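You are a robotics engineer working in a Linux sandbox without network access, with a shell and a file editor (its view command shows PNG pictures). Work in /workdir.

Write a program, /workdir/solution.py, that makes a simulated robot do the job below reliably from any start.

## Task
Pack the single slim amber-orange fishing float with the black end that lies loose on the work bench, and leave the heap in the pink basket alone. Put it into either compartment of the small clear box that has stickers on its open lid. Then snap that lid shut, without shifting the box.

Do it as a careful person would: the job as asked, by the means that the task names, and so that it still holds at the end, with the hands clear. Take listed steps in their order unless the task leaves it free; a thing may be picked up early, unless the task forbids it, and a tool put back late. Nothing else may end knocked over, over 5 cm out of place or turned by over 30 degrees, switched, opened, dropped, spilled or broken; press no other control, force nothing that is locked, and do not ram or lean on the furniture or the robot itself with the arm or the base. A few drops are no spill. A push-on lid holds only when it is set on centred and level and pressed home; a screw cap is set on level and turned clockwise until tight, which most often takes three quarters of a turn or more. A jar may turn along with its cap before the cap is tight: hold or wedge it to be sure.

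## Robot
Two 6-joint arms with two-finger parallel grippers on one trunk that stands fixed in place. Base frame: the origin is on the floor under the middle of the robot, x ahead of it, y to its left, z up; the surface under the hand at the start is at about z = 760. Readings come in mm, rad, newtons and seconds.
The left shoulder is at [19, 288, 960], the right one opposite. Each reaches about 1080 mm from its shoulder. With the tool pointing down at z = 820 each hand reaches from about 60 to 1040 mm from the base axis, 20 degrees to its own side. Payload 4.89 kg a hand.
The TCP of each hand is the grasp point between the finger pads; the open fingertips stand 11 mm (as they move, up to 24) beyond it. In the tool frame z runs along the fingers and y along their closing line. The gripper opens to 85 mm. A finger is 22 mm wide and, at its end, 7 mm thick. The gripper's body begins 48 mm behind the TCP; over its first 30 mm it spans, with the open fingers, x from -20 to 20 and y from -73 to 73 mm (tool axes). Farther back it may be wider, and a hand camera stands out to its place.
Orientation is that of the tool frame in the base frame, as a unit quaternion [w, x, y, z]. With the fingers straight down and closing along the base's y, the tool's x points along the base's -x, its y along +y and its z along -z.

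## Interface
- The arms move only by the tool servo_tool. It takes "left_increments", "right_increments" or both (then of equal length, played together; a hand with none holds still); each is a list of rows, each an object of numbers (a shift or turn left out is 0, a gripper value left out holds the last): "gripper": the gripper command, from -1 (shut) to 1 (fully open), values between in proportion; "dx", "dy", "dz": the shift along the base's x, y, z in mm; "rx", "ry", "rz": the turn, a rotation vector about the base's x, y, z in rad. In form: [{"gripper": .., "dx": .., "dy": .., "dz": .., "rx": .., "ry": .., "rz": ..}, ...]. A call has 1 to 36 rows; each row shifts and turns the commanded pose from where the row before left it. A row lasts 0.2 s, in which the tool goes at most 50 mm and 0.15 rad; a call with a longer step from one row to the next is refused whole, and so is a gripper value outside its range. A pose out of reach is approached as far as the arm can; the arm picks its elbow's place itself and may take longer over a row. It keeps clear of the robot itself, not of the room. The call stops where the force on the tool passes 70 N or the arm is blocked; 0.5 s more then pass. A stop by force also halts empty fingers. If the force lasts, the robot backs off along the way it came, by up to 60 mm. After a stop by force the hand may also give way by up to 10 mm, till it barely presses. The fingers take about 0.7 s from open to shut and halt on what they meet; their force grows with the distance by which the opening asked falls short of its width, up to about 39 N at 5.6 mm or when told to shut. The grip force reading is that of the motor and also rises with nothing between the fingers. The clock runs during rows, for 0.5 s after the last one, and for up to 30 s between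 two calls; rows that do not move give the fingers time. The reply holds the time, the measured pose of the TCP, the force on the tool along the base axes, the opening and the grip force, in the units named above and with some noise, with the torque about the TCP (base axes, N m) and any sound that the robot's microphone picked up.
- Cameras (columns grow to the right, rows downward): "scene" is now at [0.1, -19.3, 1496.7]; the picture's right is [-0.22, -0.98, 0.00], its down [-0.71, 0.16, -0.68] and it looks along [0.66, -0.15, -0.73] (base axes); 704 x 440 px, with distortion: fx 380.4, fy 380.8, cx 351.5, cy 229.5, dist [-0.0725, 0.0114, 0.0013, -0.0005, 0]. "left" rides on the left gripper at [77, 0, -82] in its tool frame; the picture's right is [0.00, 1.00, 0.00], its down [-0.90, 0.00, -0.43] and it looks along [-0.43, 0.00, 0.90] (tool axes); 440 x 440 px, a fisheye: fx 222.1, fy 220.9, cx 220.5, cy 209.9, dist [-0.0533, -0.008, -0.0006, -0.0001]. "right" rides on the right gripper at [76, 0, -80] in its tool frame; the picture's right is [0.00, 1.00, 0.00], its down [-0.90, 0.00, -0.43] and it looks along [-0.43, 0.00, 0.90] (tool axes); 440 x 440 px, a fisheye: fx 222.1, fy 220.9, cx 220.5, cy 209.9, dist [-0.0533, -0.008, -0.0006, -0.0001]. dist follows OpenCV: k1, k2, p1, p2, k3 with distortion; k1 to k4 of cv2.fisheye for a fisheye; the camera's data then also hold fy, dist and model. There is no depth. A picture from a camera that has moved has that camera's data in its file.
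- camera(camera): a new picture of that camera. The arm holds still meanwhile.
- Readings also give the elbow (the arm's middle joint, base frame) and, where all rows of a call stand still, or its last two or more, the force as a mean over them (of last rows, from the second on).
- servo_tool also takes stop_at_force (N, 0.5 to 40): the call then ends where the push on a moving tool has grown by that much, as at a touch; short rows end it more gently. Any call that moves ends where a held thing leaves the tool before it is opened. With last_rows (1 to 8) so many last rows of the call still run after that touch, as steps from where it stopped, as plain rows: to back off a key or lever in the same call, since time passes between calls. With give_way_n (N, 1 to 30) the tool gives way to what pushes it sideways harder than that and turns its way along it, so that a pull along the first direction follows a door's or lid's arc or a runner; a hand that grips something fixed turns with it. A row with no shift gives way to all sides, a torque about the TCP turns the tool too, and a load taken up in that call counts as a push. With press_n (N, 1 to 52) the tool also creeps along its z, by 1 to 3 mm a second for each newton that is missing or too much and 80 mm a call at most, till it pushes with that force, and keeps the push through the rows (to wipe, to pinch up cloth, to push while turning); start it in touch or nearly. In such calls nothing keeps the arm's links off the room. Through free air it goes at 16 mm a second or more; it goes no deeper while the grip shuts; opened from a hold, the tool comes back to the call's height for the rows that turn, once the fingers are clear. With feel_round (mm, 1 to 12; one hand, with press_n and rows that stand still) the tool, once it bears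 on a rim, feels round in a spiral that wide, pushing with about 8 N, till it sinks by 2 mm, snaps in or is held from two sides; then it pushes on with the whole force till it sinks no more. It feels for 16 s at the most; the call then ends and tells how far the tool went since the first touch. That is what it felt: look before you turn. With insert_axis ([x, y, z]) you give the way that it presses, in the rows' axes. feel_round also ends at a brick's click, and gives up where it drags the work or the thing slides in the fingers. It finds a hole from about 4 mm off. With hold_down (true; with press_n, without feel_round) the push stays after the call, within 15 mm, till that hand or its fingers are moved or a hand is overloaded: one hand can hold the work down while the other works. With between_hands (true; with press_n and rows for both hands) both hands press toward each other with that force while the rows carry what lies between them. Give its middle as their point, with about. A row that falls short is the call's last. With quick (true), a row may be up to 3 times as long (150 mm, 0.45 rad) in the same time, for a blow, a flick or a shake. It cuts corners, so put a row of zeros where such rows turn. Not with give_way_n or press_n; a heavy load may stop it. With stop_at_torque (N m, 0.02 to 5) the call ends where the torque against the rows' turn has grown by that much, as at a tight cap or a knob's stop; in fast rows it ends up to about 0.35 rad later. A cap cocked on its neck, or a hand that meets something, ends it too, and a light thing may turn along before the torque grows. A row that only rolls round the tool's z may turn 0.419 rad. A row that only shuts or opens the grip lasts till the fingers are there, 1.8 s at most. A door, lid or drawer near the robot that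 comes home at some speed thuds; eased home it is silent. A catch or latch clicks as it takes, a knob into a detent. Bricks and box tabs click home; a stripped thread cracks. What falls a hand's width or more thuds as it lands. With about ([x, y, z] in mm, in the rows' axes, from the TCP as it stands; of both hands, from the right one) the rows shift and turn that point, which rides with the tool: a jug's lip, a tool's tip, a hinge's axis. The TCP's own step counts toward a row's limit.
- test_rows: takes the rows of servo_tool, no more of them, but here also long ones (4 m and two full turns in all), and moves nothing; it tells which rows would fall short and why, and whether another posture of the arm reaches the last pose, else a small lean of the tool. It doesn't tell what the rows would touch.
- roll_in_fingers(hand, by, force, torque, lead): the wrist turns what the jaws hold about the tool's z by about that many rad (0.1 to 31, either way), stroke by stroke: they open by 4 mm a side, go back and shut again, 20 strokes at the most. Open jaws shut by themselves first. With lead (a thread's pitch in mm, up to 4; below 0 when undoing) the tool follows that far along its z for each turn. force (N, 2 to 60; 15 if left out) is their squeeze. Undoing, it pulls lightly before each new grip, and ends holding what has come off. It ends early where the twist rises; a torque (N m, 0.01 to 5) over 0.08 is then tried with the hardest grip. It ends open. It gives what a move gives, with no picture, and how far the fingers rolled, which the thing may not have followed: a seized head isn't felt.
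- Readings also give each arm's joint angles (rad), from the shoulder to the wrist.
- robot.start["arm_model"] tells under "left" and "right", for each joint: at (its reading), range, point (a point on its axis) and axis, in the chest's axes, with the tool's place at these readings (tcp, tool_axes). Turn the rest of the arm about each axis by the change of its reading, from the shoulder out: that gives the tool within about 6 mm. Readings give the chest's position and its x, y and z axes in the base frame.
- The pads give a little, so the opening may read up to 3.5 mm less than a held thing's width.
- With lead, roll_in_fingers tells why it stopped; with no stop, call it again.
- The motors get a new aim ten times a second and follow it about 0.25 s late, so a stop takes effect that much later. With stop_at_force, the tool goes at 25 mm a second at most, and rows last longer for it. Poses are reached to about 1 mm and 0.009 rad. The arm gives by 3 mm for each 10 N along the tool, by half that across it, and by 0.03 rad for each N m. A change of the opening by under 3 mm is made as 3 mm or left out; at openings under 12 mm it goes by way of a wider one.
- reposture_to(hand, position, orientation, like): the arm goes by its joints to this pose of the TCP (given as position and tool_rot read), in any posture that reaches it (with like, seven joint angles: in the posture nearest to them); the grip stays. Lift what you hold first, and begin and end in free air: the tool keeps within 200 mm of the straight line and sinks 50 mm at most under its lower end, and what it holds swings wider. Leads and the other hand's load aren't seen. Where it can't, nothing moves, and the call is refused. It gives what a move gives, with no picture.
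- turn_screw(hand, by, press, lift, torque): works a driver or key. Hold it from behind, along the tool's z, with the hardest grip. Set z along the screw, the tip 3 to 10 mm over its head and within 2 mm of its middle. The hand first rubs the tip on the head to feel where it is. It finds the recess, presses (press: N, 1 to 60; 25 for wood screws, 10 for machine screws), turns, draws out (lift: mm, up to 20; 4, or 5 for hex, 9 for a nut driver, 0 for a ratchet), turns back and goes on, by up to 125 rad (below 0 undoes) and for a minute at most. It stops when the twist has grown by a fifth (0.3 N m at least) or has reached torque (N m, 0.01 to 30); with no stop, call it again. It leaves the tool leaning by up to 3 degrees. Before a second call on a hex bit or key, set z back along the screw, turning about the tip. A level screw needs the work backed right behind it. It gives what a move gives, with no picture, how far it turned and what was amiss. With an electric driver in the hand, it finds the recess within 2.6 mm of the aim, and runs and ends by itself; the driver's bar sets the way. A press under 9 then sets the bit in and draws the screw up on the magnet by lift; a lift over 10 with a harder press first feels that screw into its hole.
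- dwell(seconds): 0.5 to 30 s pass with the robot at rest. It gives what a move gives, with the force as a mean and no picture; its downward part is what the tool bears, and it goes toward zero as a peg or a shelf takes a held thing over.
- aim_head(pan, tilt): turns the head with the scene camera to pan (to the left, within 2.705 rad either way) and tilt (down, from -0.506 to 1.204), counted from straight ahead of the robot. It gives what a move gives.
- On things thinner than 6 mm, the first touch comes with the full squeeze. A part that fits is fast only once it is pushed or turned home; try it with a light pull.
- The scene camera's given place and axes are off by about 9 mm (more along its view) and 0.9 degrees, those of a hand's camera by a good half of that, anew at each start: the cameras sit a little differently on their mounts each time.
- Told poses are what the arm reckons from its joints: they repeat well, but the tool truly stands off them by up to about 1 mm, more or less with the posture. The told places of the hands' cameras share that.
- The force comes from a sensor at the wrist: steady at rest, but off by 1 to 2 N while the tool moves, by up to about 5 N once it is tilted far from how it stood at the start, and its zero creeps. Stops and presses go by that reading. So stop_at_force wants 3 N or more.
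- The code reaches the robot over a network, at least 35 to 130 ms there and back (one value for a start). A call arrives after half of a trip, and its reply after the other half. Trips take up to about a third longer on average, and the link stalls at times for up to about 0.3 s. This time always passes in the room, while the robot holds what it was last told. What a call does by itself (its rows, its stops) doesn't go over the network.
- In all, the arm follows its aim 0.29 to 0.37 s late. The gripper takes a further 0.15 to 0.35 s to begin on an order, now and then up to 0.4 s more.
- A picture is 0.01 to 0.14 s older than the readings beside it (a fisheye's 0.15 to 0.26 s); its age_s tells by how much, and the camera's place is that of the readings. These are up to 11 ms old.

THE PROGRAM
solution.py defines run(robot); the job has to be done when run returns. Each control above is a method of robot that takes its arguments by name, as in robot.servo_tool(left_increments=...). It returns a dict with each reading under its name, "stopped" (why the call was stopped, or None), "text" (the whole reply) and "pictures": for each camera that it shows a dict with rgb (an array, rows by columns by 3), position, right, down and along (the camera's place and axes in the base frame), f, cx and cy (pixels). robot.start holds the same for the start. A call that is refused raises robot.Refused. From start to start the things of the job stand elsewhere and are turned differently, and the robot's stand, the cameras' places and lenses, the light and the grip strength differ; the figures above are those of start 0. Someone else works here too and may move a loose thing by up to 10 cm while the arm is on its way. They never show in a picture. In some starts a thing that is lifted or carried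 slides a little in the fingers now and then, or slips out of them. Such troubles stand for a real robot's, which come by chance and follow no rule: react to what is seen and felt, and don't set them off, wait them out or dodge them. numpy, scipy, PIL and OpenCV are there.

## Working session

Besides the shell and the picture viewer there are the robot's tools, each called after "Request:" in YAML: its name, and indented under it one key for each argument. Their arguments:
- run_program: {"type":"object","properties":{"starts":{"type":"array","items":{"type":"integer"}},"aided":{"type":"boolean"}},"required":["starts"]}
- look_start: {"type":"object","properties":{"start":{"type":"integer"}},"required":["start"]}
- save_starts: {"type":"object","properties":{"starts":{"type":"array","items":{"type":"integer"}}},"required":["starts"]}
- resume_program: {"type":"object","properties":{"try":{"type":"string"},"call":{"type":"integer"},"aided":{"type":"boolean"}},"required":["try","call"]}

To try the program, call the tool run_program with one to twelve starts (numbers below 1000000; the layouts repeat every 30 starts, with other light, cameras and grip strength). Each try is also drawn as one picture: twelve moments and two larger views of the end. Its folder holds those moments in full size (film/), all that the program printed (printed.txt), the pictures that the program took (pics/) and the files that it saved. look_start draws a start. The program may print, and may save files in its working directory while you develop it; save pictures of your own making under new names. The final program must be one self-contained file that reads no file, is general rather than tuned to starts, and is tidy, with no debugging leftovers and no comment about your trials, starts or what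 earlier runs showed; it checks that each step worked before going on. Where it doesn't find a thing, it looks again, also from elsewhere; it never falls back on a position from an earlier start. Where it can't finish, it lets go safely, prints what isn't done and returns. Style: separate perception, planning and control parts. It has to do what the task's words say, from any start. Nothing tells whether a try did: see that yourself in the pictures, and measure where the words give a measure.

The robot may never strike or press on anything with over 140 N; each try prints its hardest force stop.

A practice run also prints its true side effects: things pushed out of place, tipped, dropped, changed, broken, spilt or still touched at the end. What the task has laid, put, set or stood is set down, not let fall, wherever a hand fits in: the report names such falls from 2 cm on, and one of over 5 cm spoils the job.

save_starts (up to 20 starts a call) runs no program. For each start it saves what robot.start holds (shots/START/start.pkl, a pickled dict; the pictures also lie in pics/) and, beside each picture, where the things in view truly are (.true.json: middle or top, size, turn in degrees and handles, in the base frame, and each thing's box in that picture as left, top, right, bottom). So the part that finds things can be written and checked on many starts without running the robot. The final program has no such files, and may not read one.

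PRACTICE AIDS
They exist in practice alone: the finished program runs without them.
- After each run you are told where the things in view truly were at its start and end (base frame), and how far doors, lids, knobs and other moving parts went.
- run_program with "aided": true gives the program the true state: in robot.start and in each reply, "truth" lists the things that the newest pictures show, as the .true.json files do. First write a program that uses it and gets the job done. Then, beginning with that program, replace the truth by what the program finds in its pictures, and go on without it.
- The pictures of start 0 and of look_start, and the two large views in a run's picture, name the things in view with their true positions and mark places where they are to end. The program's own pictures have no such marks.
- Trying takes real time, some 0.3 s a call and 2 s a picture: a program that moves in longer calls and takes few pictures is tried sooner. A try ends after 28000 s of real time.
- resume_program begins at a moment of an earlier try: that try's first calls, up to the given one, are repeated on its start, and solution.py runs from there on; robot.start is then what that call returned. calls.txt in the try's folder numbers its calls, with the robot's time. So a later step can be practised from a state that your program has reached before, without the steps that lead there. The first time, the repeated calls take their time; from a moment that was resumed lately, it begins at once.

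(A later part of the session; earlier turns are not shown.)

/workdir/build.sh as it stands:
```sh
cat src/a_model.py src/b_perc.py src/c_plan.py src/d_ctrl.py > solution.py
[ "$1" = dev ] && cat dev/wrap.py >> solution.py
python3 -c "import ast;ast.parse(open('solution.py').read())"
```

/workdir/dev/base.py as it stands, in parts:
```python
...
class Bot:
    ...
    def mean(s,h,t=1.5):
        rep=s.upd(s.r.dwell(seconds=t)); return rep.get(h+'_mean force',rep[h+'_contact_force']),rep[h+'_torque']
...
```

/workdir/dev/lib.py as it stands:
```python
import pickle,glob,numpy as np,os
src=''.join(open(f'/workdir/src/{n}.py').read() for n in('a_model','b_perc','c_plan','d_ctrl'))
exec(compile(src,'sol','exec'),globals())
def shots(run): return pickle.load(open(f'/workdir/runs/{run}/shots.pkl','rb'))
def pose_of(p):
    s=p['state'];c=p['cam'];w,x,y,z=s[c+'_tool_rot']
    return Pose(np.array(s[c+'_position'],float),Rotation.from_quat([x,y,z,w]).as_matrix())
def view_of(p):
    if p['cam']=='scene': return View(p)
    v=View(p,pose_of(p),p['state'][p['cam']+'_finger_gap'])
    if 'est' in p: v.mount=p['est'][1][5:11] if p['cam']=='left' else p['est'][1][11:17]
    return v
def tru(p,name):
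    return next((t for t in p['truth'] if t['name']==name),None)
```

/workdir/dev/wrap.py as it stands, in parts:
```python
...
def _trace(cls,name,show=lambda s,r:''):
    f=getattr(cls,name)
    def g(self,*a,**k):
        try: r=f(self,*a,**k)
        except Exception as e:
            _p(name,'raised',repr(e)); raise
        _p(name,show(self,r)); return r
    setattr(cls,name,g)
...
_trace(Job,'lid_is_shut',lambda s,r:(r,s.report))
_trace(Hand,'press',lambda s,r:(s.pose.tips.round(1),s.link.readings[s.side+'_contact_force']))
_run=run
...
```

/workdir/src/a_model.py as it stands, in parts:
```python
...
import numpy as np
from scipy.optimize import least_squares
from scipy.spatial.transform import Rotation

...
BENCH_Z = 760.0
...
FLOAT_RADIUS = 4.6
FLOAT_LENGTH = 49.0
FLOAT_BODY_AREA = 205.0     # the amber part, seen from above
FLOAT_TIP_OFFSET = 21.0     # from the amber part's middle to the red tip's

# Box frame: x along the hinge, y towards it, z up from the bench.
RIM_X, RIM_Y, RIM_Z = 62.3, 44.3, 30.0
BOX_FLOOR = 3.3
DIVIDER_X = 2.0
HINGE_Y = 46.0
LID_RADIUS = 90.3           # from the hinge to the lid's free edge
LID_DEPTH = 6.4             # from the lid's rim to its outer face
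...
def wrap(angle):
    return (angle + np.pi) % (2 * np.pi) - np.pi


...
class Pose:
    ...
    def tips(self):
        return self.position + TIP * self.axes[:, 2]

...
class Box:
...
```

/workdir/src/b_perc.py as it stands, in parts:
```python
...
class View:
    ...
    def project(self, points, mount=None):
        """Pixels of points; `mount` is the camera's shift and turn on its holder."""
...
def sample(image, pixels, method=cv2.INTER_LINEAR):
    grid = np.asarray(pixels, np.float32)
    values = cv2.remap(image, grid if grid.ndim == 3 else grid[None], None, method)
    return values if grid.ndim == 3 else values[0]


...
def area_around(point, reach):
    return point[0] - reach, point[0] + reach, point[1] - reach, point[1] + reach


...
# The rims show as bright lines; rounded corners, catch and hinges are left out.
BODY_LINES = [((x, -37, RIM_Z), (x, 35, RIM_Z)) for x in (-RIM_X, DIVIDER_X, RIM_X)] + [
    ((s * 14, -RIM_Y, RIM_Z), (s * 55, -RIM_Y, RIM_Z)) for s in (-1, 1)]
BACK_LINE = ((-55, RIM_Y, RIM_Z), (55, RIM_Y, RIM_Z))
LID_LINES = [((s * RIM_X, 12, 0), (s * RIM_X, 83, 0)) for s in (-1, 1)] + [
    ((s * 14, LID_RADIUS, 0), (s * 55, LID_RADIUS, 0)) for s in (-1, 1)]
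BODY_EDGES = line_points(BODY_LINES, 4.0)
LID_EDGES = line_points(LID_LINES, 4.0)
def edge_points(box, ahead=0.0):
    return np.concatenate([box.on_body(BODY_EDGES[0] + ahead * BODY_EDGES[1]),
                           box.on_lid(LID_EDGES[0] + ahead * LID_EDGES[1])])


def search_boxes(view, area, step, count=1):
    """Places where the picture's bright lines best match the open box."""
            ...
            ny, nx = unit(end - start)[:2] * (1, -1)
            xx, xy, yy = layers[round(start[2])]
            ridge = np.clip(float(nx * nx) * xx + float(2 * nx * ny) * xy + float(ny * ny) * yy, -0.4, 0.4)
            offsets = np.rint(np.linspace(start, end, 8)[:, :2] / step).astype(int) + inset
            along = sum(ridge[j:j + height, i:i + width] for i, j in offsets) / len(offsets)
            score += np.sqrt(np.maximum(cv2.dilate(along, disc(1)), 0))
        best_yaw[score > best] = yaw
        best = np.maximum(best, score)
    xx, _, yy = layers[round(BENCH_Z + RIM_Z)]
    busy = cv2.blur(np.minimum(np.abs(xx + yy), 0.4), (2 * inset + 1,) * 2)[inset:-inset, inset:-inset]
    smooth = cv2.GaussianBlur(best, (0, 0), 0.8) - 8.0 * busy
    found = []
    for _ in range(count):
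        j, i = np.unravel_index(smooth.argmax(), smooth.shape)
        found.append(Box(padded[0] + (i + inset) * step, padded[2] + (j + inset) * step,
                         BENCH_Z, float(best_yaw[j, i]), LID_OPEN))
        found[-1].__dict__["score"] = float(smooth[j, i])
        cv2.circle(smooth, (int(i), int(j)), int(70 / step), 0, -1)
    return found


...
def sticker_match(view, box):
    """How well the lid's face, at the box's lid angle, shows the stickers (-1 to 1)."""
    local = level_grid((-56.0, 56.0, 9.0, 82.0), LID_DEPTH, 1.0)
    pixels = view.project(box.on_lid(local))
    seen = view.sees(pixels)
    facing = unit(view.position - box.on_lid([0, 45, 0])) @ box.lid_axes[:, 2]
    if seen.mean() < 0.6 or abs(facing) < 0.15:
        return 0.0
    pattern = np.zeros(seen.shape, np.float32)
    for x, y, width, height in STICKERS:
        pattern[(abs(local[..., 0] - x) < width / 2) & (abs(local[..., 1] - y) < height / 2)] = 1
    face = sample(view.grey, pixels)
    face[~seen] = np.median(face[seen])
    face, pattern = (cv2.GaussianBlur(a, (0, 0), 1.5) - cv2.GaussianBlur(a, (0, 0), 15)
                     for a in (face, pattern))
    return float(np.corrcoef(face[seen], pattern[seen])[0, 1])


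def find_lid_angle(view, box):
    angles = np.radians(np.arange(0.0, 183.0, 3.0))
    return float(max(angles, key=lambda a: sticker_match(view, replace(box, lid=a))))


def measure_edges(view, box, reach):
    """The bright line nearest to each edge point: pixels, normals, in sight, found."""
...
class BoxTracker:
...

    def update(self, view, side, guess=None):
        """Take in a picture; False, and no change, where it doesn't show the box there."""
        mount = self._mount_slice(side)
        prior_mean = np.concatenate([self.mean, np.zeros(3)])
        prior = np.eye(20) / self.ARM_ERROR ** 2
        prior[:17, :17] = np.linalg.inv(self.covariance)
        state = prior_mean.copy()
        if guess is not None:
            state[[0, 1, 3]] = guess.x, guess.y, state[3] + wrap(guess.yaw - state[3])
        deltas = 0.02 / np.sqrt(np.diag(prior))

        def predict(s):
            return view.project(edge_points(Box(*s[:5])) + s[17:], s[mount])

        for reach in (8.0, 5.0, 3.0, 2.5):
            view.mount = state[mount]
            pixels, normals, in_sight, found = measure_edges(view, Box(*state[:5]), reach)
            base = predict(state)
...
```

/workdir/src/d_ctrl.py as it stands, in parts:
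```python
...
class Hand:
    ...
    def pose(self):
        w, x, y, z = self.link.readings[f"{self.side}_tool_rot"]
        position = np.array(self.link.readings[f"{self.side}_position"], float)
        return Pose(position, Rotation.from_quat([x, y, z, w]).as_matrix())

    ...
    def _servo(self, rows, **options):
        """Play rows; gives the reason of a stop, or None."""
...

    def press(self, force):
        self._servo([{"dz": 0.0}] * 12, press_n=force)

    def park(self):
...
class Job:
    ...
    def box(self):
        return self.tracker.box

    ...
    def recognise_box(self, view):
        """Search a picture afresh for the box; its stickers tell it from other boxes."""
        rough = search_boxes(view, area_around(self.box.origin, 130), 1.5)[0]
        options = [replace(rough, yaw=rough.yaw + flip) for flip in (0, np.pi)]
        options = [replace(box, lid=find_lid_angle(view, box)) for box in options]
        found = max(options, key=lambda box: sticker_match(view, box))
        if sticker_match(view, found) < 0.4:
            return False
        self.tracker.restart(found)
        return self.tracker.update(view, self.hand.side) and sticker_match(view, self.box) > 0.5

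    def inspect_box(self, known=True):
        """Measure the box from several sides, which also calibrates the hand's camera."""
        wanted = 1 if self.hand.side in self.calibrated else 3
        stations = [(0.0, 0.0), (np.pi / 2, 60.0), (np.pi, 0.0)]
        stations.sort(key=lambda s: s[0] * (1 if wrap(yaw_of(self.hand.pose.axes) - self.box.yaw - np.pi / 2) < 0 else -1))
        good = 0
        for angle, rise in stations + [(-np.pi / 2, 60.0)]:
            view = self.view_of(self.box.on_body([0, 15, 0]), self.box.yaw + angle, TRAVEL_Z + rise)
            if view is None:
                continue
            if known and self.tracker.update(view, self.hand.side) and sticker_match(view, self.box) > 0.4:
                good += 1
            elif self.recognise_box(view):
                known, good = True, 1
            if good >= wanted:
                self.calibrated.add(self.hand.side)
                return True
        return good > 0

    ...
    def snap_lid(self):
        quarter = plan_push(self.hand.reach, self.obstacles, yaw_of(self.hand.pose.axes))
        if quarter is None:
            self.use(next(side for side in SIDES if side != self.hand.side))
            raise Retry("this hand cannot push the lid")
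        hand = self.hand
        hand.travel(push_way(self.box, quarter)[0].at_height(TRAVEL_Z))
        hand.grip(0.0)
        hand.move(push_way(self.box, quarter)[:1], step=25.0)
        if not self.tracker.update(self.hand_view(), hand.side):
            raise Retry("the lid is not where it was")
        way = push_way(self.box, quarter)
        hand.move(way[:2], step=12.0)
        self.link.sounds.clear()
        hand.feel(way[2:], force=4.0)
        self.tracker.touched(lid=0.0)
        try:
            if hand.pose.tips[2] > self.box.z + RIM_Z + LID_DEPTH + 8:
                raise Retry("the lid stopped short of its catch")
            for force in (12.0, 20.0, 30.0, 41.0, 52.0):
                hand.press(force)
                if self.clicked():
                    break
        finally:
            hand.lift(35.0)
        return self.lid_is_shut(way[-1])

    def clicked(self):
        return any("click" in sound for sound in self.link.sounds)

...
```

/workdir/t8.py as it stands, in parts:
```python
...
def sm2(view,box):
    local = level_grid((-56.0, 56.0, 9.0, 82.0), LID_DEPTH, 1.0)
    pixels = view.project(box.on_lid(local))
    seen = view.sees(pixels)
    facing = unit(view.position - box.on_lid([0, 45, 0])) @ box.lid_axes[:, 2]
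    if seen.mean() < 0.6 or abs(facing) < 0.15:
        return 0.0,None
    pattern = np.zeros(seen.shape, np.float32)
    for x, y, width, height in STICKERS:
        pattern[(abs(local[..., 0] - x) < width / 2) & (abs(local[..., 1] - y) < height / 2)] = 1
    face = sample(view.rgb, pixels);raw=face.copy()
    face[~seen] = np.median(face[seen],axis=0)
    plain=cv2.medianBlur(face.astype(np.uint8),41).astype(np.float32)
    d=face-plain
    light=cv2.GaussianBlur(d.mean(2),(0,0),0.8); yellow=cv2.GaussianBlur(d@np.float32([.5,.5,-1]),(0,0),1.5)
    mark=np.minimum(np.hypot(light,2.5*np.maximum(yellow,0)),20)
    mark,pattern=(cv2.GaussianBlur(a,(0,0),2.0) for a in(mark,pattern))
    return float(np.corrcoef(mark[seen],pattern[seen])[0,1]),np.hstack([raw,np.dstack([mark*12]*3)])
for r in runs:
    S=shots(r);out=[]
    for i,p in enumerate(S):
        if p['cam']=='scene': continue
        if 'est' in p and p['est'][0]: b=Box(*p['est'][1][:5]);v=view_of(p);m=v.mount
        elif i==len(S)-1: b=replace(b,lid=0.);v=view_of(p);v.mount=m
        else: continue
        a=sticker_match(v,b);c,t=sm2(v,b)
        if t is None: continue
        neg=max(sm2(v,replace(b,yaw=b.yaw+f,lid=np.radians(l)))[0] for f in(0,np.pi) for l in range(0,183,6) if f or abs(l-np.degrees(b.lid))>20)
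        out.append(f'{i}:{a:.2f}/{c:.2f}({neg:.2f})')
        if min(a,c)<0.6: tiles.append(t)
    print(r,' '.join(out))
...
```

View /workdir/pics/v.png

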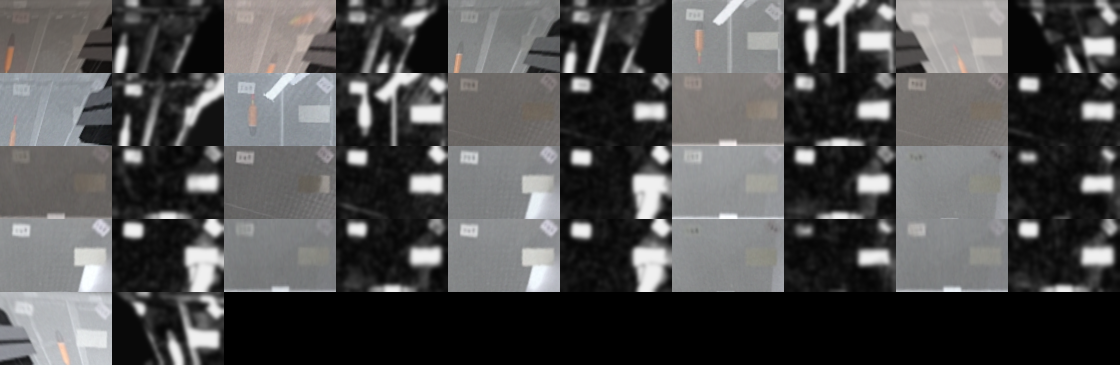

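```bash
cd /workdir && python3 - <<'E'
import re
def sub(p,a,b,n=1):
    s=open(p).read(); assert s.count(a)>=1,(p,a); open(p,'w').write(s.replace(a,b) if n==0 else s.replace(a,b,n))
A,B,C,D=[f'src/{n}.py' for n in('a_model','b_perc','c_plan','d_ctrl')]
sub(A,"from scipy.optimize import least_squares\n","")
sub(A,"FLOAT_LENGTH = 49.0\n","")
sub(A,"FLOAT_TIP_OFFSET = 21.0     # from the amber part's middle to the red tip's\n","")
sub(A,"RIM_X, RIM_Y, RIM_Z = 62.3, 44.3, 30.0","RIM_X, RIM_Y, RIM_Z = 62.2, 43.3, 30.0")
sub(A,"LID_RADIUS = 90.3 ","LID_RADIUS = 90.0 ")
sub('dev/lib.py',"import pickle,glob","from scipy.optimize import least_squares\nimport pickle,glob")
sub(B,'''BODY_LINES = [((x, -37, RIM_Z), (x, 35, RIM_Z)) for x in (-RIM_X, DIVIDER_X, RIM_X)] + [
    ((s * 14, -RIM_Y, RIM_Z), (s * 55, -RIM_Y, RIM_Z)) for s in (-1, 1)]
BACK_LINE = ((-55, RIM_Y, RIM_Z), (55, RIM_Y, RIM_Z))
LID_LINES = [((s * RIM_X, 12, 0), (s * RIM_X, 83, 0)) for s in (-1, 1)] + [
    ((s * 14, LID_RADIUS, 0), (s * 55, LID_RADIUS, 0)) for s in (-1, 1)]
''','''LINE_Z = RIM_Z - 0.6
BODY_LINES = [((x, -37, LINE_Z), (x, 35, LINE_Z)) for x in (-RIM_X, DIVIDER_X, RIM_X)] + [
    ((s * 14, -RIM_Y, LINE_Z), (s * 55, -RIM_Y, LINE_Z)) for s in (-1, 1)]
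BACK_LINE = ((-55, RIM_Y, LINE_Z), (55, RIM_Y, LINE_Z))
LID_LINES = [((s * 62, 12, 0.5), (s * 62, 83, 0.5)) for s in (-1, 1)] + [
    ((s * 14, LID_RADIUS, 0.9), (s * 55, LID_RADIUS, 0.9)) for s in (-1, 1)]
''')
sub(B,"layers[round(BENCH_Z + RIM_Z)]","layers[round(BENCH_Z + LINE_Z)]")
sub(B,'''        found[-1].__dict__["score"] = float(smooth[j, i])\n''',"")
sub(B,'''    face = sample(view.grey, pixels)
    face[~seen] = np.median(face[seen])
    face, pattern = (cv2.GaussianBlur(a, (0, 0), 1.5) - cv2.GaussianBlur(a, (0, 0), 15)
                     for a in (face, pattern))
    return float(np.corrcoef(face[seen], pattern[seen])[0, 1])


def find_lid_angle(view, box):
    angles = np.radians(np.arange(0.0, 183.0, 3.0))
    return float(max(angles, key=lambda a: sticker_match(view, replace(box, lid=a))))
''','''    face = sample(view.rgb, pixels)
    face[~seen] = np.median(face[seen], axis=0)
    contrast = face - cv2.medianBlur(face.astype(np.uint8), 41)
    light = cv2.GaussianBlur(contrast.mean(axis=2), (0, 0), 0.8)
    yellow = cv2.GaussianBlur(contrast @ np.float32([0.5, 0.5, -1.0]), (0, 0), 1.5)
    marks = np.minimum(np.hypot(light, 2.5 * np.maximum(yellow, 0)), 20.0)
    marks, pattern = (cv2.GaussianBlur(a, (0, 0), 2.0)[seen] for a in (marks, pattern))
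    if min(marks.std(), pattern.std()) < 1e-3:
        return 0.0
    return float(np.corrcoef(marks, pattern)[0, 1])


def find_stickered_box(view, area, likely_lid):
    """The box in an area, turned so that its lid shows the stickers, or None."""
    rough = search_boxes(view, area, 1.5)[0]
    angles = [likely_lid, *np.radians(np.arange(0.0, 183.0, 4.0))]
    options = [replace(rough, yaw=rough.yaw + flip, lid=lid) for flip in (0, np.pi) for lid in angles]
    found = max(options, key=lambda box: sticker_match(view, box) - 0.2 * min(1.0, abs(box.lid - likely_lid)))
    return found if sticker_match(view, found) > 0.4 else None
''')
sub(B,"def update(self, view, side, guess=None):","def update(self, view, side):")
sub(B,'''        if guess is not None:
            state[[0, 1, 3]] = guess.x, guess.y, state[3] + wrap(guess.yaw - state[3])
''',"")
sub(D,'''        rough = search_boxes(view, area_around(self.box.origin, 130), 1.5)[0]
        options = [replace(rough, yaw=rough.yaw + flip) for flip in (0, np.pi)]
        options = [replace(box, lid=find_lid_angle(view, box)) for box in options]
        found = max(options, key=lambda box: sticker_match(view, box))
        if sticker_match(view, found) < 0.4:
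            return False
''','''        found = find_stickered_box(view, area_around(self.box.origin, 130), self.box.lid)
        if found is None:
            return False
''')
sub(D,'''            if known and self.tracker.update(view, self.hand.side) and sticker_match(view, self.box) > 0.4:
''','''            if known and self.tracker.update(view, self.hand.side):
''')
sub(D,'''    def press(self, force):
        self._servo([{"dz": 0.0}] * 12, press_n=force)
''','''    def press_harder(self):
        """Aim slowly a little deeper, which adds some 4 N; gives the push."""
        self._servo([{"dz": -0.3}] * 4)
        return self.link.readings[f"{self.side}_contact_force"][2]
''')
sub(D,'''            for force in (12.0, 20.0, 30.0, 41.0, 52.0):
                hand.press(force)
                if self.clicked():
                    break
''','''            for _ in range(22):
                if self.clicked() or hand.press_harder() > 50.0:
                    break
''')
sub('dev/wrap.py',"_trace(Hand,'press',lambda s,r:(s.pose.tips.round(1),s.link.readings[s.side+'_contact_force']))","_trace(Hand,'press_harder',lambda s,r:(round(float(s.pose.tips[2]),1),r))")
E
sh build.sh dev
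cat > sm.py <<'E'
import sys,glob,re,pickle,numpy as np,os
# short summary of runs
for d in sorted(glob.glob(f'runs/{sys.argv[1]}_*'),key=lambda d:int(d.split('start')[1])):
    L=open(d+'/log.txt').read().split('\n')
    print('==',d[5:],L[-2][:7],open(d+'/printed.txt').read().strip().replace('\n',' | ')[:600])
    tr=[]
    for l in L:
        m=re.search(r" box (\w+) \[(.*?)\] \[(.*?)\].* true \(\[(.*?)\], (\S+), (\S+), (\S+)\)",l)
        if m:
            t=(m[4].replace('.0','').replace(' ',''),m[5],m[7])
            if not tr or tr[-1]!=t: tr.append(t)
            if m[1]=='False': print('  ',l[:150])
        elif re.search('raised|STOP|thud|short',l): print('  ',l[:170])
    print('   box',' > '.join('/'.join(t) for t in tr))
    print('   ',[re.sub(r'np\.\w+\(|\)','',l.split(None,2)[2])[:60] for l in L if re.search(' pick |held|choose|lid_is',l)])
    print('   ',[l.split('harder ')[1] for l in L if 'harder (' in l][-3:])
E
```

```text
(no output)
```

Request:
run_program:
  starts: [1,2,4,5,10,11,12,13]
  aided: true

```text
start 1: the program ran to its end; ended at 144 s after 71 calls; force stops 0; side effects: none; picture: runs/009_start1/film.png
truly, at the start (base frame, mm): amber float middle [575.0, 265.0, 765.0], turned 176.0 degrees; labelled sorting box middle [475.0, -87.0, 775.0], turned -116.0 degrees; labelled sorting box lid middle [542.0, -119.0, 827.0], turned to 120.1 degrees (shut 0.0, open 182.0); white bottle cap middle [740.0, -350.0, 766.0], turned -90.0 degrees; mobile phone middle [686.0, -456.0, 764.0], turned -84.0 degrees; pliers handle middle [832.0, -357.0, 765.0], turned to 0.0 degrees (shut 0.0, open 28.0); flat-nosed pliers middle [832.0, -371.0, 764.0], turned -90.0 degrees; steel rod middle [838.0, -331.0,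 762.0], turned -87.0 degrees; swivel box lid middle [816.0, -498.0, 800.0], turned to -0.0 degrees (shut 0.0, open 182.0); swivel bag middle [815.0, -454.0, 774.0], turned 5.0 degrees; swivel box middle [816.0, -498.0, 777.0], turned -87.0 degrees; swivel bag middle [823.0, -542.0, 775.0], turned -2.0 degrees; frosted sorting box middle [932.0, -199.0, 805.0], turned -89.0 degrees; wooden float middle [886.0, -83.0, 818.0], turned 53.0 degrees; wooden float middle [856.0, 65.0, 819.0], turned -28.0 degrees; orange float middle [886.0, -68.0, 813.0], turned 27.0 degrees
truly, at the end (base frame, mm): amber float middle [483.0, -55.0, 768.0], turned -27.0 degrees; labelled sorting box middle [474.0, -85.0, 775.0], turned -117.0 degrees; labelled sorting box lid middle [474.0, -85.0, 796.0], turned to -0.0 degrees (shut 0.0, open 182.0); wooden float middle [796.0, -74.0, 821.0], turned -79.0 degrees; wooden float middle [801.0, -52.0, 820.0], turned -63.0 degrees; lime barrel float middle [859.0, -58.0, 817.0], turned 79.0 degrees; red and navy float middle [858.0, -90.0, 810.0], turned -58.0 degrees; wooden float middle [867.0, 48.0, 818.0], turned 149.0 degrees; pink basket middle [889.0, -11.0, 842.0], turned -86.0 degrees; small lime float middle [874.0, 72.0, 819.0], turned 79.0 degrees; large lime float middle [901.0, -39.0, 819.0], turned -109.0 degrees; small lime float middle [906.0, -75.0, 822.0], turned 55.0 degrees; small lime float middle [892.0, 74.0, 821.0], turned -32.0 degrees
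truly, parts that move: labelled sorting box lid turns from 0 (shut) to 182 (open) degrees: 120.1 at the start, -0 to 120.1 on the way, -0 at the end; pliers handle turns from 0 (shut) to 28 (open) degrees: 0 at the start, 0 to 0 on the way, 0 at the end; swivel box lid turns from 0 (shut) to 182 (open) degrees: -0 at the start, -0 to -0 on the way, -0 at the end
Done: the float is in the box and the lid is snapped shut.

start 2: the program ran to its end; ended at 130 s after 71 calls; force stops 0; side effects: none; picture: runs/009_start2/film.png
truly, at the start (base frame, mm): amber float middle [554.0, 226.0, 765.0], turned 143.0 degrees; labelled sorting box middle [563.0, -173.0, 775.0], turned -57.0 degrees; labelled sorting box lid middle [625.0, -134.0, 827.0], turned to 120.1 degrees (shut 0.0, open 182.0); mobile phone middle [736.0, -456.0, 764.0], turned -84.0 degrees; white bottle cap middle [790.0, -350.0, 766.0], turned -90.0 degrees; swivel box lid middle [866.0, -498.0, 800.0], turned to -0.0 degrees (shut 0.0, open 182.0); swivel bag middle [865.0, -454.0, 774.0], turned 5.0 degrees; pliers handle middle [882.0, -357.0, 765.0], turned to 0.0 degrees (shut 0.0, open 28.0); flat-nosed pliers middle [882.0, -371.0, 764.0], turned -90.0 degrees; steel rod middle [888.0, -331.0, 762.0], turned -87.0 degrees; swivel box middle [866.0, -498.0, 777.0], turned -87.0 degrees; swivel bag middle [873.0, -542.0, 775.0], turned -2.0 degrees
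truly, at the end (base frame, mm): amber float middle [538.0, -155.0, 768.0], turned 32.0 degrees; labelled sorting box middle [560.0, -175.0, 775.0], turned -57.0 degrees; labelled sorting box lid middle [560.0, -175.0, 796.0], turned to -0.0 degrees (shut 0.0, open 182.0); white bottle cap middle [790.0, -350.0, 766.0], turned -90.0 degrees; wooden float middle [846.0, -74.0, 821.0], turned -79.0 degrees; wooden float middle [851.0, -52.0, 820.0], turned -63.0 degrees; mobile phone middle [736.0, -456.0, 764.0], turned -84.0 degrees; lime barrel float middle [849.0, -28.0, 822.0], turned -47.0 degrees; wooden float middle [840.0, 16.0, 819.0], turned 90.0 degrees; orange float middle [892.0, -67.0, 814.0], turned -77.0 degrees; orange float middle [885.0, -33.0, 822.0], turned 4.0 degrees; large lime float middle [866.0, -15.0, 820.0], turned -97.0 degrees; red and navy float middle [908.0, -90.0, 810.0], turned -58.0 degrees; steel rod middle [888.0, -331.0, 762.0], turned -87.0 degrees; pliers handle middle [882.0, -357.0, 765.0], turned to 0.0 degrees (shut 0.0, open 28.0); orange float middle [841.0, 33.0, 812.0], turned 112.0 degrees
truly, parts that move: labelled sorting box lid turns from 0 (shut) to 182 (open) degrees: 120.1 at the start, -0 to 120.1 on the way, -0 at the end; swivel box lid turns from 0 (shut) to 182 (open) degrees: -0 at the start, -0 to -0 on the way, -0 at the end; pliers handle turns from 0 (shut) to 28 (open) degrees: 0 at the start, 0 to 0 on the way, 0 at the end
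Done: the float is in the box and the lid is snapped shut.

start 4: the program ran to its end; ended at 201 s after 105 calls; force stops 0; side effects: none; picture: runs/009_start4/film.png
truly, at the start (base frame, mm): amber float middle [503.0, -45.0, 765.0], turned -51.0 degrees; labelled sorting box middle [556.0, 67.0, 775.0], turned 36.0 degrees; labelled sorting box lid middle [513.0, 127.0, 827.0], turned to 120.1 degrees (shut 0.0, open 182.0); maroon bead bag middle [1018.0, 462.0, 853.0], turned -93.0 degrees; knotted bead bag middle [1023.0, 398.0, 856.0], turned -93.0 degrees; small paper bag middle [1041.0, 465.0, 852.0]; line stop carton middle [1030.0, 441.0, 774.0], turned -93.0 degrees
truly, at the end (base frame, mm): amber float middle [535.0, 43.0, 768.0], turned 125.0 degrees; labelled sorting box middle [557.0, 66.0, 775.0], turned 36.0 degrees; labelled sorting box lid middle [557.0, 66.0, 796.0], turned to -0.0 degrees (shut 0.0, open 182.0)
truly, parts that move: labelled sorting box lid turns from 0 (shut) to 182 (open) degrees: 120.1 at the start, -0 to 120.4 on the way, -0 at the end
Trying again: the lid is not where it was.
Done: the float is in the box and the lid is snapped shut.

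start 5: the program ran to its end; ended at 147 s after 76 calls; force stops 0; side effects: none; picture: runs/009_start5/film.png
truly, at the start (base frame, mm): amber float middle [817.0, 230.0, 765.0], turned 146.0 degrees; labelled sorting box middle [548.0, 41.0, 775.0], turned -112.0 degrees; labelled sorting box lid middle [617.0, 13.0, 827.0], turned to 120.1 degrees (shut 0.0, open 182.0)
truly, at the end (base frame, mm): amber float middle [554.0, 70.0, 768.0], turned 158.0 degrees; labelled sorting box middle [546.0, 41.0, 775.0], turned -112.0 degrees; labelled sorting box lid middle [546.0, 41.0, 796.0], turned to -0.0 degrees (shut 0.0, open 182.0); small lime float middle [893.0, 12.0, 817.0], turned 72.0 degrees; wooden float middle [890.0, -34.0, 819.0], turned 90.0 degrees; orange float middle [891.0, -17.0, 812.0], turned 112.0 degrees; orange float middle [898.0, -4.0, 812.0], turned -86.0 degrees; lime barrel float middle [899.0, -78.0, 822.0], turned -47.0 degrees; pink float middle [893.0, -8.0, 799.0], turned -93.0 degrees; red and navy float middle [900.0, -65.0, 814.0], turned -117.0 degrees; wooden float middle [901.0, -102.0, 820.0], turned -63.0 degrees; wooden float middle [896.0, -124.0, 821.0], turned -79.0 degrees; red and navy float middle [907.0, -14.0, 818.0], turned -163.0 degrees; large lime float middle [911.0, -43.0, 810.0], turned 37.0 degrees; orange float middle [899.0, -102.0, 807.0], turned -85.0 degrees; large lime float middle [926.0, 2.0, 827.0], turned 6.0 degrees
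truly, parts that move: labelled sorting box lid turns from 0 (shut) to 182 (open) degrees: 120.1 at the start, -0 to 120.1 on the way, -0 at the end
Done: the float is in the box and the lid is snapped shut.

start 10: the program ran to its end; ended at 167 s after 96 calls; force stops 0; side effects: none; picture: runs/009_start10/film.png
truly, at the start (base frame, mm): amber float middle [827.0, 184.0, 765.0], turned -147.0 degrees; labelled sorting box middle [591.0, 125.0, 775.0], turned -125.0 degrees; labelled sorting box lid middle [651.0, 83.0, 827.0], turned to 120.1 degrees (shut 0.0, open 182.0); white bottle cap middle [840.0, -350.0, 766.0], turned -90.0 degrees
truly, at the end (base frame, mm): amber float middle [605.0, 149.0, 768.0], turned -37.0 degrees; labelled sorting box middle [588.0, 125.0, 775.0], turned -126.0 degrees; labelled sorting box lid middle [605.0, 113.0, 829.0], turned to 50.2 degrees (shut 0.0, open 182.0); wooden float middle [890.0, 16.0, 819.0], turned 90.0 degrees; large lime float middle [926.0, 52.0, 827.0], turned 6.0 degrees; red and navy float middle [900.0, -15.0, 814.0], turned -117.0 degrees; wooden float middle [901.0, -52.0, 820.0], turned -63.0 degrees; wooden float middle [896.0, -74.0, 821.0], turned -79.0 degrees; pink float middle [946.0, 30.0, 811.0], turned -58.0 degrees; orange float middle [935.0, -33.0, 822.0], turned 4.0 degrees; wooden float middle [952.0, 13.0, 822.0], turned 54.0 degrees; pink float middle [953.0, -12.0, 815.0], turned 39.0 degrees; orange float middle [942.0, -67.0, 814.0], turned -77.0 degrees; small lime float middle [992.0, 74.0, 821.0], turned -32.0 degrees; wooden float middle [978.0, -2.0, 823.0], turned -85.0 degrees; lime barrel float middle [959.0, -59.0, 817.0], turned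 79.0 degrees
truly, parts that move: labelled sorting box lid turns from 0 (shut) to 182 (open) degrees: 120.1 at the start, 50.2 to 120.1 on the way, 50.2 at the end
Trying again: the lid is not where it was.
Trying again: the lid is not where it was.
Trying again: the lid is not where it was.
Trying again: the lid is not where it was.
Trying again: the lid is not where it was.
Trying again: the lid is not where it was.
Not done: the lid is not snapped shut (too many attempts).

start 11: the program ran to its end; ended at 139 s after 71 calls; force stops 0; side effects: none; picture: runs/009_start11/film.png
truly, at the start (base frame, mm): amber float middle [624.0, 158.0, 765.0], turned 46.0 degrees; labelled sorting box middle [640.0, -151.0, 775.0], turned 90.0 degrees; labelled sorting box lid middle [566.0, -151.0, 827.0], turned to 120.1 degrees (shut 0.0, open 182.0); mobile phone middle [786.0, -456.0, 764.0], turned -84.0 degrees; white bottle cap middle [840.0, -350.0, 766.0], turned -90.0 degrees; swivel box lid middle [916.0, -498.0, 800.0], turned to -0.0 degrees (shut 0.0, open 182.0); swivel bag middle [915.0, -454.0, 774.0], turned 5.0 degrees; pink float middle [969.0, 28.0, 819.0], turned -50.0 degrees; swivel box middle [916.0, -498.0, 777.0], turned -87.0 degrees; flat-nosed pliers middle [932.0, -371.0, 764.0], turned -90.0 degrees; pliers handle middle [932.0, -357.0, 765.0], turned to 0.0 degrees (shut 0.0, open 28.0)
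truly, at the end (base frame, mm): amber float middle [646.0, -183.0, 768.0], turned -179.0 degrees; labelled sorting box middle [640.0, -152.0, 775.0], turned 89.0 degrees; labelled sorting box lid middle [640.0, -152.0, 796.0], turned to -0.0 degrees (shut 0.0, open 182.0); wooden float middle [896.0, -74.0, 821.0], turned -79.0 degrees; white bottle cap middle [840.0, -350.0, 766.0], turned -90.0 degrees; lime barrel float middle [901.0, -79.0, 808.0], turned -81.0 degrees; wooden float middle [901.0, -52.0, 820.0], turned -63.0 degrees; orange float middle [918.0, -82.0, 815.0], turned -41.0 degrees; orange float middle [899.0, -52.0, 807.0], turned -85.0 degrees; lime barrel float middle [899.0, -28.0, 822.0], turned -47.0 degrees; wooden float middle [933.0, -111.0, 810.0], turned 172.0 degrees; small lime float middle [910.0, -38.0, 814.0], turned -19.0 degrees; orange float middle [935.0, -82.0, 810.0], turned -71.0 degrees; red and navy float middle [900.0, -15.0, 814.0], turned -117.0 degrees; mobile phone middle [786.0, -456.0, 764.0], turned -84.0 degrees; wooden float middle [890.0, 16.0, 819.0], turned 90.0 degrees
truly, parts that move: labelled sorting box lid turns from 0 (shut) to 182 (open) degrees: 120.1 at the start, -0 to 120.1 on the way, -0 at the end; swivel box lid turns from 0 (shut) to 182 (open) degrees: -0 at the start, -0 to -0 on the way, -0 at the end; pliers handle turns from 0 (shut) to 28 (open) degrees: 0 at the start, 0 to 0 on the way, 0 at the end
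Done: the float is in the box and the lid is snapped shut.

start 12: the program ran to its end; ended at 140 s after 72 calls; force stops 0; side effects: none; picture: runs/009_start12/film.png
truly, at the start (base frame, mm): amber float middle [546.0, -156.0, 765.0], turned -124.0 degrees; labelled sorting box middle [564.0, -42.0, 775.0], turned -22.0 degrees; labelled sorting box lid middle [591.0, 27.0, 827.0], turned to 120.1 degrees (shut 0.0, open 182.0); white bottle cap middle [790.0, -400.0, 766.0], turned -90.0 degrees; mobile phone middle [736.0, -506.0, 764.0], turned -84.0 degrees; large lime float middle [876.0, 2.0, 827.0], turned 6.0 degrees; swivel box lid middle [866.0, -548.0, 800.0], turned to -0.0 degrees (shut 0.0, open 182.0); pliers handle middle [882.0, -407.0, 765.0], turned to 0.0 degrees (shut 0.0, open 28.0); swivel bag middle [865.0, -504.0, 774.0], turned 5.0 degrees; orange float middle [899.0, 33.0, 817.0], turned -2.0 degrees; flat-nosed pliers middle [882.0, -421.0, 764.0], turned -90.0 degrees; steel rod middle [888.0, -381.0, 762.0], turned -87.0 degrees; wooden float middle [906.0, 15.0, 819.0], turned -28.0 degrees; swivel box middle [866.0, -548.0, 777.0], turned -87.0 degrees; orange float middle [901.0, -20.0, 822.0], turned 32.0 degrees; pink float middle [896.0, -20.0, 811.0], turned -58.0 degrees
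truly, at the end (base frame, mm): amber float middle [532.0, -38.0, 768.0], turned 66.0 degrees; labelled sorting box middle [563.0, -44.0, 775.0], turned -22.0 degrees; labelled sorting box lid middle [563.0, -44.0, 796.0], turned to -0.0 degrees (shut 0.0, open 182.0); pink float middle [843.0, -8.0, 799.0], turned -93.0 degrees; pink float middle [919.0, -22.0, 819.0], turned -50.0 degrees; wooden float middle [917.0, -2.0, 818.0], turned 149.0 degrees; pink basket middle [939.0, -61.0, 842.0], turned -86.0 degrees
truly, parts that move: labelled sorting box lid turns from 0 (shut) to 182 (open) degrees: 120.1 at the start, 0 to 120.3 on the way, -0 at the end; swivel box lid turns from 0 (shut) to 182 (open) degrees: -0 at the start, -0 to -0 on the way, -0 at the end; pliers handle turns from 0 (shut) to 28 (open) degrees: 0 at the start, 0 to 0 on the way, 0 at the end
Done: the float is in the box and the lid is snapped shut.

start 13: the program ran to its end; ended at 141 s after 72 calls; force stops 0; side effects: none; picture: runs/009_start13/film.png
truly, at the start (base frame, mm): amber float middle [524.0, 171.0, 765.0], turned -25.0 degrees; labelled sorting box middle [519.0, 48.0, 775.0], turned 79.0 degrees; labelled sorting box lid middle [446.0, 62.0, 827.0], turned to 120.1 degrees (shut 0.0, open 182.0); wooden float middle [840.0, -34.0, 819.0], turned 90.0 degrees; wooden float middle [883.0, -161.0, 810.0], turned 172.0 degrees; orange float middle [885.0, -83.0, 822.0], turned 4.0 degrees; knotted bead bag middle [973.0, 398.0, 856.0], turned -93.0 degrees; orange float middle [892.0, -117.0, 814.0], turned -77.0 degrees; maroon bead bag middle [968.0, 462.0, 853.0], turned -93.0 degrees; lime barrel float middle [909.0, -108.0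, 817.0], turned 79.0 degrees; pink float middle [903.0, -62.0, 815.0], turned 39.0 degrees; white bottle cap middle [790.0, -400.0, 766.0], turned -90.0 degrees; small paper bag middle [991.0, 465.0, 852.0]; wooden float middle [902.0, -37.0, 822.0], turned 54.0 degrees; wooden float middle [918.0, -73.0, 822.0], turned 36.0 degrees; small lime float middle [928.0, -83.0, 829.0], turned 64.0 degrees
truly, at the end (base frame, mm): amber float middle [517.0, 17.0, 768.0], turned 169.0 degrees; labelled sorting box middle [518.0, 48.0, 775.0], turned 79.0 degrees; labelled sorting box lid middle [518.0, 48.0, 796.0], turned to -0.0 degrees (shut 0.0, open 182.0); small lime float middle [843.0, 12.0, 817.0], turned 72.0 degrees; orange float middle [848.0, -4.0, 812.0], turned -86.0 degrees; orange float middle [841.0, -17.0, 812.0], turned 112.0 degrees; wooden float middle [840.0, -34.0, 819.0], turned 90.0 degrees; pink float middle [843.0, -8.0, 799.0], turned -93.0 degrees; red and navy float middle [857.0, -14.0, 818.0], turned -163.0 degrees; large lime float middle [876.0, 2.0, 827.0], turned 6.0 degrees; lime barrel float middle [849.0, -78.0, 822.0], turned -47.0 degrees; red and navy float middle [850.0, -65.0, 814.0], turned -117.0 degrees; large lime float middle [861.0, -43.0, 810.0], turned 37.0 degrees; pink float middle [854.0, -42.0, 798.0], turned 125.0 degrees; orange float middle [853.0, -70.0, 799.0], turned -47.0 degrees; large lime float middle [866.0, -65.0, 820.0], turned -97.0 degrees
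truly, parts that move: labelled sorting box lid turns from 0 (shut) to 182 (open) degrees: 120.1 at the start, -0 to 120.1 on the way, -0 at the end
Done: the float is in the box and the lid is snapped shut.
```

```bash
cd /workdir && python3 sm.py 009
```

```text
== 009_start1  142.8  Done: the float is in the box and the lid is snapped shut.
   box 475,-87,775/-116.0/120.1 > 473,-85,775/-117.0/50.1
    ['pick (0, 30.0, 0.4, 9.1', 'held -2.4981132075471697', 'held None', 'choose_pinch Pinch(corner=-1, facing=1, lean=0, until=0.8726', 'lid_is_shut (np.True_, (1.2876114430158623, True, True']
    ['(800.0, 7.6)', '(799.6, 9.7)', '(797.1, 6.9)']
== 009_start2  128.9  Done: the float is in the box and the lid is snapped shut.
   box 563,-173,775/-57.0/120.1 > 562,-173,775/-57.0/120.1 > 560,-175,775/-57.0/50.4
    ['pick (0, 30.0, 0.0, 9.1', 'held None', 'held -2.153985507246377', 'choose_pinch Pinch(corner=1, facing=1, lean=0, until=0.87266', 'lid_is_shut (np.True_, (1.3263265893360767, True, True']
    ['(799.7, 12.5)', '(799.4, 15.0)', '(797.0, 12.8)']
== 009_start4  199.5  Trying again: the lid is not where it was. | Done: the float is in the box and the lid is snapped shut.
    153.9 #24 box False [51.0, 101.0, 0.2] [557.4, 65.6, 759.7, 36.3, 50.0] st 0.04 true ([558.0, 66.0, 775.0], 36.0, 0, 50.0)
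    157.6 #25 box False [56.0, 137.0, 9.9] [557.4, 65.6, 759.7, 36.3, 50.0] st 0.55 true ([558.0, 66.0, 775.0], 36.0, 0, 50.0)
   box 556,67,775/36.0/120.1 > 558,66,775/36.0/50.0
    ['pick (0, 30.0, 0.1, 9.2', 'held 5.381987577639752', 'held -0.5', 'choose_pinch Pinch(corner=1, facing=1, lean=0, until=0.87266', 'lid_is_shut (np.True_, (1.1167529486781405, True, True']
    ['(799.6, 12.1)', '(799.3, 14.4)', '(797.2, 12.8)']
== 009_start5  145.3  Done: the float is in the box and the lid is snapped shut.
   box 548,41,775/-112.0/120.1 > 549,41,775/-112.0/120.1 > 546,41,775/-112.0/50.2
    ['pick (0, 30.0, 0.0, 9.4', 'held 3.9972527472527473', 'held 0.5275974025974026', 'choose_pinch Pinch(corner=1, facing=1, lean=0, until=0.87266', 'lid_is_shut (np.True_, (1.2142263583112936, True, True']
    ['(800.4, 11.2)', '(799.8, 12.8)', '(797.6, 11.4)']
== 009_start10  165.2  Trying again: the lid is not where it was. | Trying again: the lid is not where it was. | Trying again: the lid is not where it was. | Trying again: the lid is not where it was. | Trying again: the lid is not where it was. | Trying again: the lid is not where it was. | Not done: the lid is not snapped shut (too many attempts).
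    117.2 #16 box False [55.0, 105.0, 0.6] [588.8, 123.6, 759.5, -125.7, 50.1] st -0.06 true ([588.0, 125.0, 775.0], -126.0, 0, 50.2)
    127.4 #18 box False [48.0, 105.0, 13.5] [590.4, 122.6, 758.0, -125.5, 50.3] st 0.07 true ([588.0, 125.0, 775.0], -126.0, 0, 50.2)
    136.7 #20 box False [30.0, 105.0, 0.6] [590.7, 122.3, 757.6, -125.5, 50.4] st 0.1 true ([588.0, 125.0, 775.0], -126.0, 0, 50.2)
    146.5 #22 box False [37.0, 104.0, 0.5] [590.7, 122.2, 757.5, -125.5, 50.5] st 0.11 true ([588.0, 125.0, 775.0], -126.0, 0, 50.2)
    155.8 #24 box False [32.0, 104.0, 1.6] [590.8, 122.1, 757.4, -125.5, 50.5] st 0.12 true ([588.0, 125.0, 775.0], -126.0, 0, 50.2)
    165.2 #26 box False [27.0, 105.0, 2.4] [590.8, 122.0, 757.3, -125.5, 50.5] st 0.1 true ([588.0, 125.0, 775.0], -126.0, 0, 50.2)
   box 591,125,775/-125.0/120.1 > 588,125,775/-126.0/50.2
    ['pick (0, 30.0, 0.0, 9.1', 'held -1.4983388704318936', 'held 2.96231884057971', 'choose_pinch Pinch(corner=-1, facing=1, lean=-0.25, until=0.']
    []
== 009_start11  137.8  Done: the float is in the box and the lid is snapped shut.
   box 640,-151,775/90.0/120.1 > 641,-152,775/89.0/49.9
    ['pick (0, 30.0, 0.0, 9.2', 'held 0.12291169451073986', 'held 7.240340030911901', 'choose_pinch Pinch(corner=-1, facing=1, lean=0, until=0.8726', 'lid_is_shut (np.True_, (0.9172885473112729, True, True']
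    ['(799.9, 9.0)', '(799.3, 11.0)', '(796.9, 9.0)']
== 009_start12  138.2  Done: the float is in the box and the lid is snapped shut.
   box 564,-42,775/-22.0/120.1 > 563,-44,775/-22.0/50.2
    ['pick (0, 30.0, 0.0, 9.2', 'held -2.458232445520581', 'held -0.6434782608695652', 'choose_pinch Pinch(corner=-1, facing=1, lean=0, until=0.8726', 'lid_is_shut (np.True_, (1.5481230532528798, True, True']
    ['(799.9, 9.5)', '(799.6, 11.6)', '(797.0, 9.4)']
== 009_start13  139.8  Done: the float is in the box and the lid is snapped shut.
   box 519,48,775/79.0/120.1 > 518,49,775/79.0/49.1
    ['pick (0, 30.0, 0.0, 9.2', 'held 4.012345679012346', 'held -0.19146608315098468', 'choose_pinch Pinch(corner=1, facing=1, lean=0, until=0.87266', 'lid_is_shut (np.True_, (1.2735252961023207, True, True']
    ['(799.5, 11.4)', '(799.2, 12.9)', '(797.1, 10.7)']
```

```bash
cd /workdir && grep -E "box |held" runs/009_start10/log.txt | cut -c1-150 | sed -n 1,22p; grep -h held runs/009_start1/log.txt runs/009_start2/log.txt runs/009_start11/log.txt runs/009_start4/log.txt
cat > ov.py <<'E'
import sys
from dev.lib import *
ims=[]
for a in sys.argv[1:]:
    r,i=a.split(':');p=shots(r)[int(i)];v=view_of(p)
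    b=Box(*p['est'][1][:5])
    px,nm,ins,fd=measure_edges(v,b,2.5);q=v.project(edge_points(b))
    im=cv2.resize(np.asarray(p['rgb']),None,fx=2,fy=2,interpolation=cv2.INTER_CUBIC)
    for k in range(len(q)):
        ok=fd[k] and np.linalg.norm(px[k]-q[k])<1.2
        cv2.circle(im,tuple((q[k]*2+0.5).round().astype(int).tolist()),1,(0,255,0) if ok else (255,0,0) if ins[k] else (0,0,255),-1)
    c=np.clip((q.mean(0)*2).astype(int),300,580);ims.append(im[c[1]-300:c[1]+300,c[0]-300:c[0]+300])
while len(ims)%2: ims.append(ims[0]*0)
cv2.imwrite('pics/v.png',np.vstack([np.hstack(ims[i:i+2]) for i in range(0,len(ims),2)])[...,::-1])
E
python3 ov.py 009_start10:16 009_start10:17 009_start4:24 009_start4:25
```

```text
  12.1 #1 box True [137.0, 137.0, 2.3] [596.4, 123.1, 760.2, -125.9, 119.1] st 0.92 true ([591.0, 125.0, 775.0], -125.0, 0, 120.1)
  16.3 #2 box True [137.0, 137.0, 3.1] [591.0, 124.8, 760.3, -125.9, 119.4] st 0.92 true ([591.0, 125.0, 775.0], -125.0, 0, 120.1)
  20.2 #3 box True [137.0, 137.0, 0.9] [591.3, 124.9, 760.2, -125.9, 119.5] st 0.93 true ([591.0, 125.0, 775.0], -125.0, 0, 120.1)
  38.0 #6 held -1.4983388704318936
  44.4 #7 held 2.96231884057971
  44.4 #7 box True [66.0, 66.0, 0.4] [591.2, 124.9, 760.2, -125.8, 119.6] st 0.0 true ([591.0, 125.0, 775.0], -125.0, 0, 120.1)
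  71.2 #10 box True [137.0, 137.0, 3.5] [588.2, 122.6, 760.2, -125.1, 119.9] st 0.94 true ([591.0, 125.0, 775.0], -125.0, 0, 120.1)
  75.1 #11 box True [137.0, 137.0, 2.1] [590.8, 124.0, 760.2, -125.0, 119.6] st 0.91 true ([591.0, 125.0, 775.0], -125.0, 0, 120.1)
  79.0 #12 box True [137.0, 137.0, 0.3] [590.8, 124.1, 760.2, -125.0, 119.6] st 0.92 true ([591.0, 125.0, 775.0], -125.0, 0, 120.1)
  89.8 #13 box True [115.0, 137.0, 2.3] [590.6, 124.1, 759.8, -125.0, 119.9] st 0.0 true ([591.0, 125.0, 775.0], -125.0, 0, 120.1)
  91.9 #14 box True [104.0, 131.0, 0.9] [590.7, 124.1, 759.7, -125.1, 119.8] st 0.0 true ([591.0, 125.0, 775.0], -125.0, 0, 120.1)
 110.8 #15 box True [113.0, 137.0, 0.5] [588.8, 123.6, 759.5, -125.7, 50.1] st 0.0 true ([588.0, 125.0, 775.0], -126.0, 0, 50.2)
 117.2 #16 box False [55.0, 105.0, 0.6] [588.8, 123.6, 759.5, -125.7, 50.1] st -0.06 true ([588.0, 125.0, 775.0], -126.0, 0, 50.2)
 121.2 #17 box True [87.0, 137.0, 13.1] [590.4, 122.6, 758.0, -125.5, 50.3] st 0.25 true ([588.0, 125.0, 775.0], -126.0, 0, 50.2)
 127.4 #18 box False [48.0, 105.0, 13.5] [590.4, 122.6, 758.0, -125.5, 50.3] st 0.07 true ([588.0, 125.0, 775.0], -126.0, 0, 50.2)
 131.3 #19 box True [85.0, 137.0, 5.1] [590.7, 122.3, 757.6, -125.5, 50.4] st 0.22 true ([588.0, 125.0, 775.0], -126.0, 0, 50.2)
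 136.7 #20 box False [30.0, 105.0, 0.6] [590.7, 122.3, 757.6, -125.5, 50.4] st 0.1 true ([588.0, 125.0, 775.0], -126.0, 0, 50.2)
 140.5 #21 box True [84.0, 137.0, 1.6] [590.7, 122.2, 757.5, -125.5, 50.5] st 0.28 true ([588.0, 125.0, 775.0], -126.0, 0, 50.2)
 146.5 #22 box False [37.0, 104.0, 0.5] [590.7, 122.2, 757.5, -125.5, 50.5] st 0.11 true ([588.0, 125.0, 775.0], -126.0, 0, 50.2)
 150.4 #23 box True [84.0, 137.0, 1.0] [590.8, 122.1, 757.4, -125.5, 50.5] st 0.25 true ([588.0, 125.0, 775.0], -126.0, 0, 50.2)
 155.8 #24 box False [32.0, 104.0, 1.6] [590.8, 122.1, 757.4, -125.5, 50.5] st 0.12 true ([588.0, 125.0, 775.0], -126.0, 0, 50.2)
 159.8 #25 box True [86.0, 137.0, 2.0] [590.8, 122.0, 757.3, -125.5, 50.5] st 0.26 true ([588.0, 125.0, 775.0], -126.0, 0, 50.2)
  48.4 #6 held -2.4981132075471697
  58.0 #7 held None
  37.9 #6 held None
  44.8 #7 held -2.153985507246377
  44.2 #6 held 0.12291169451073986
  50.5 #7 held 7.240340030911901
  82.5 #16 held 5.381987577639752
  90.2 #17 held -0.5
```

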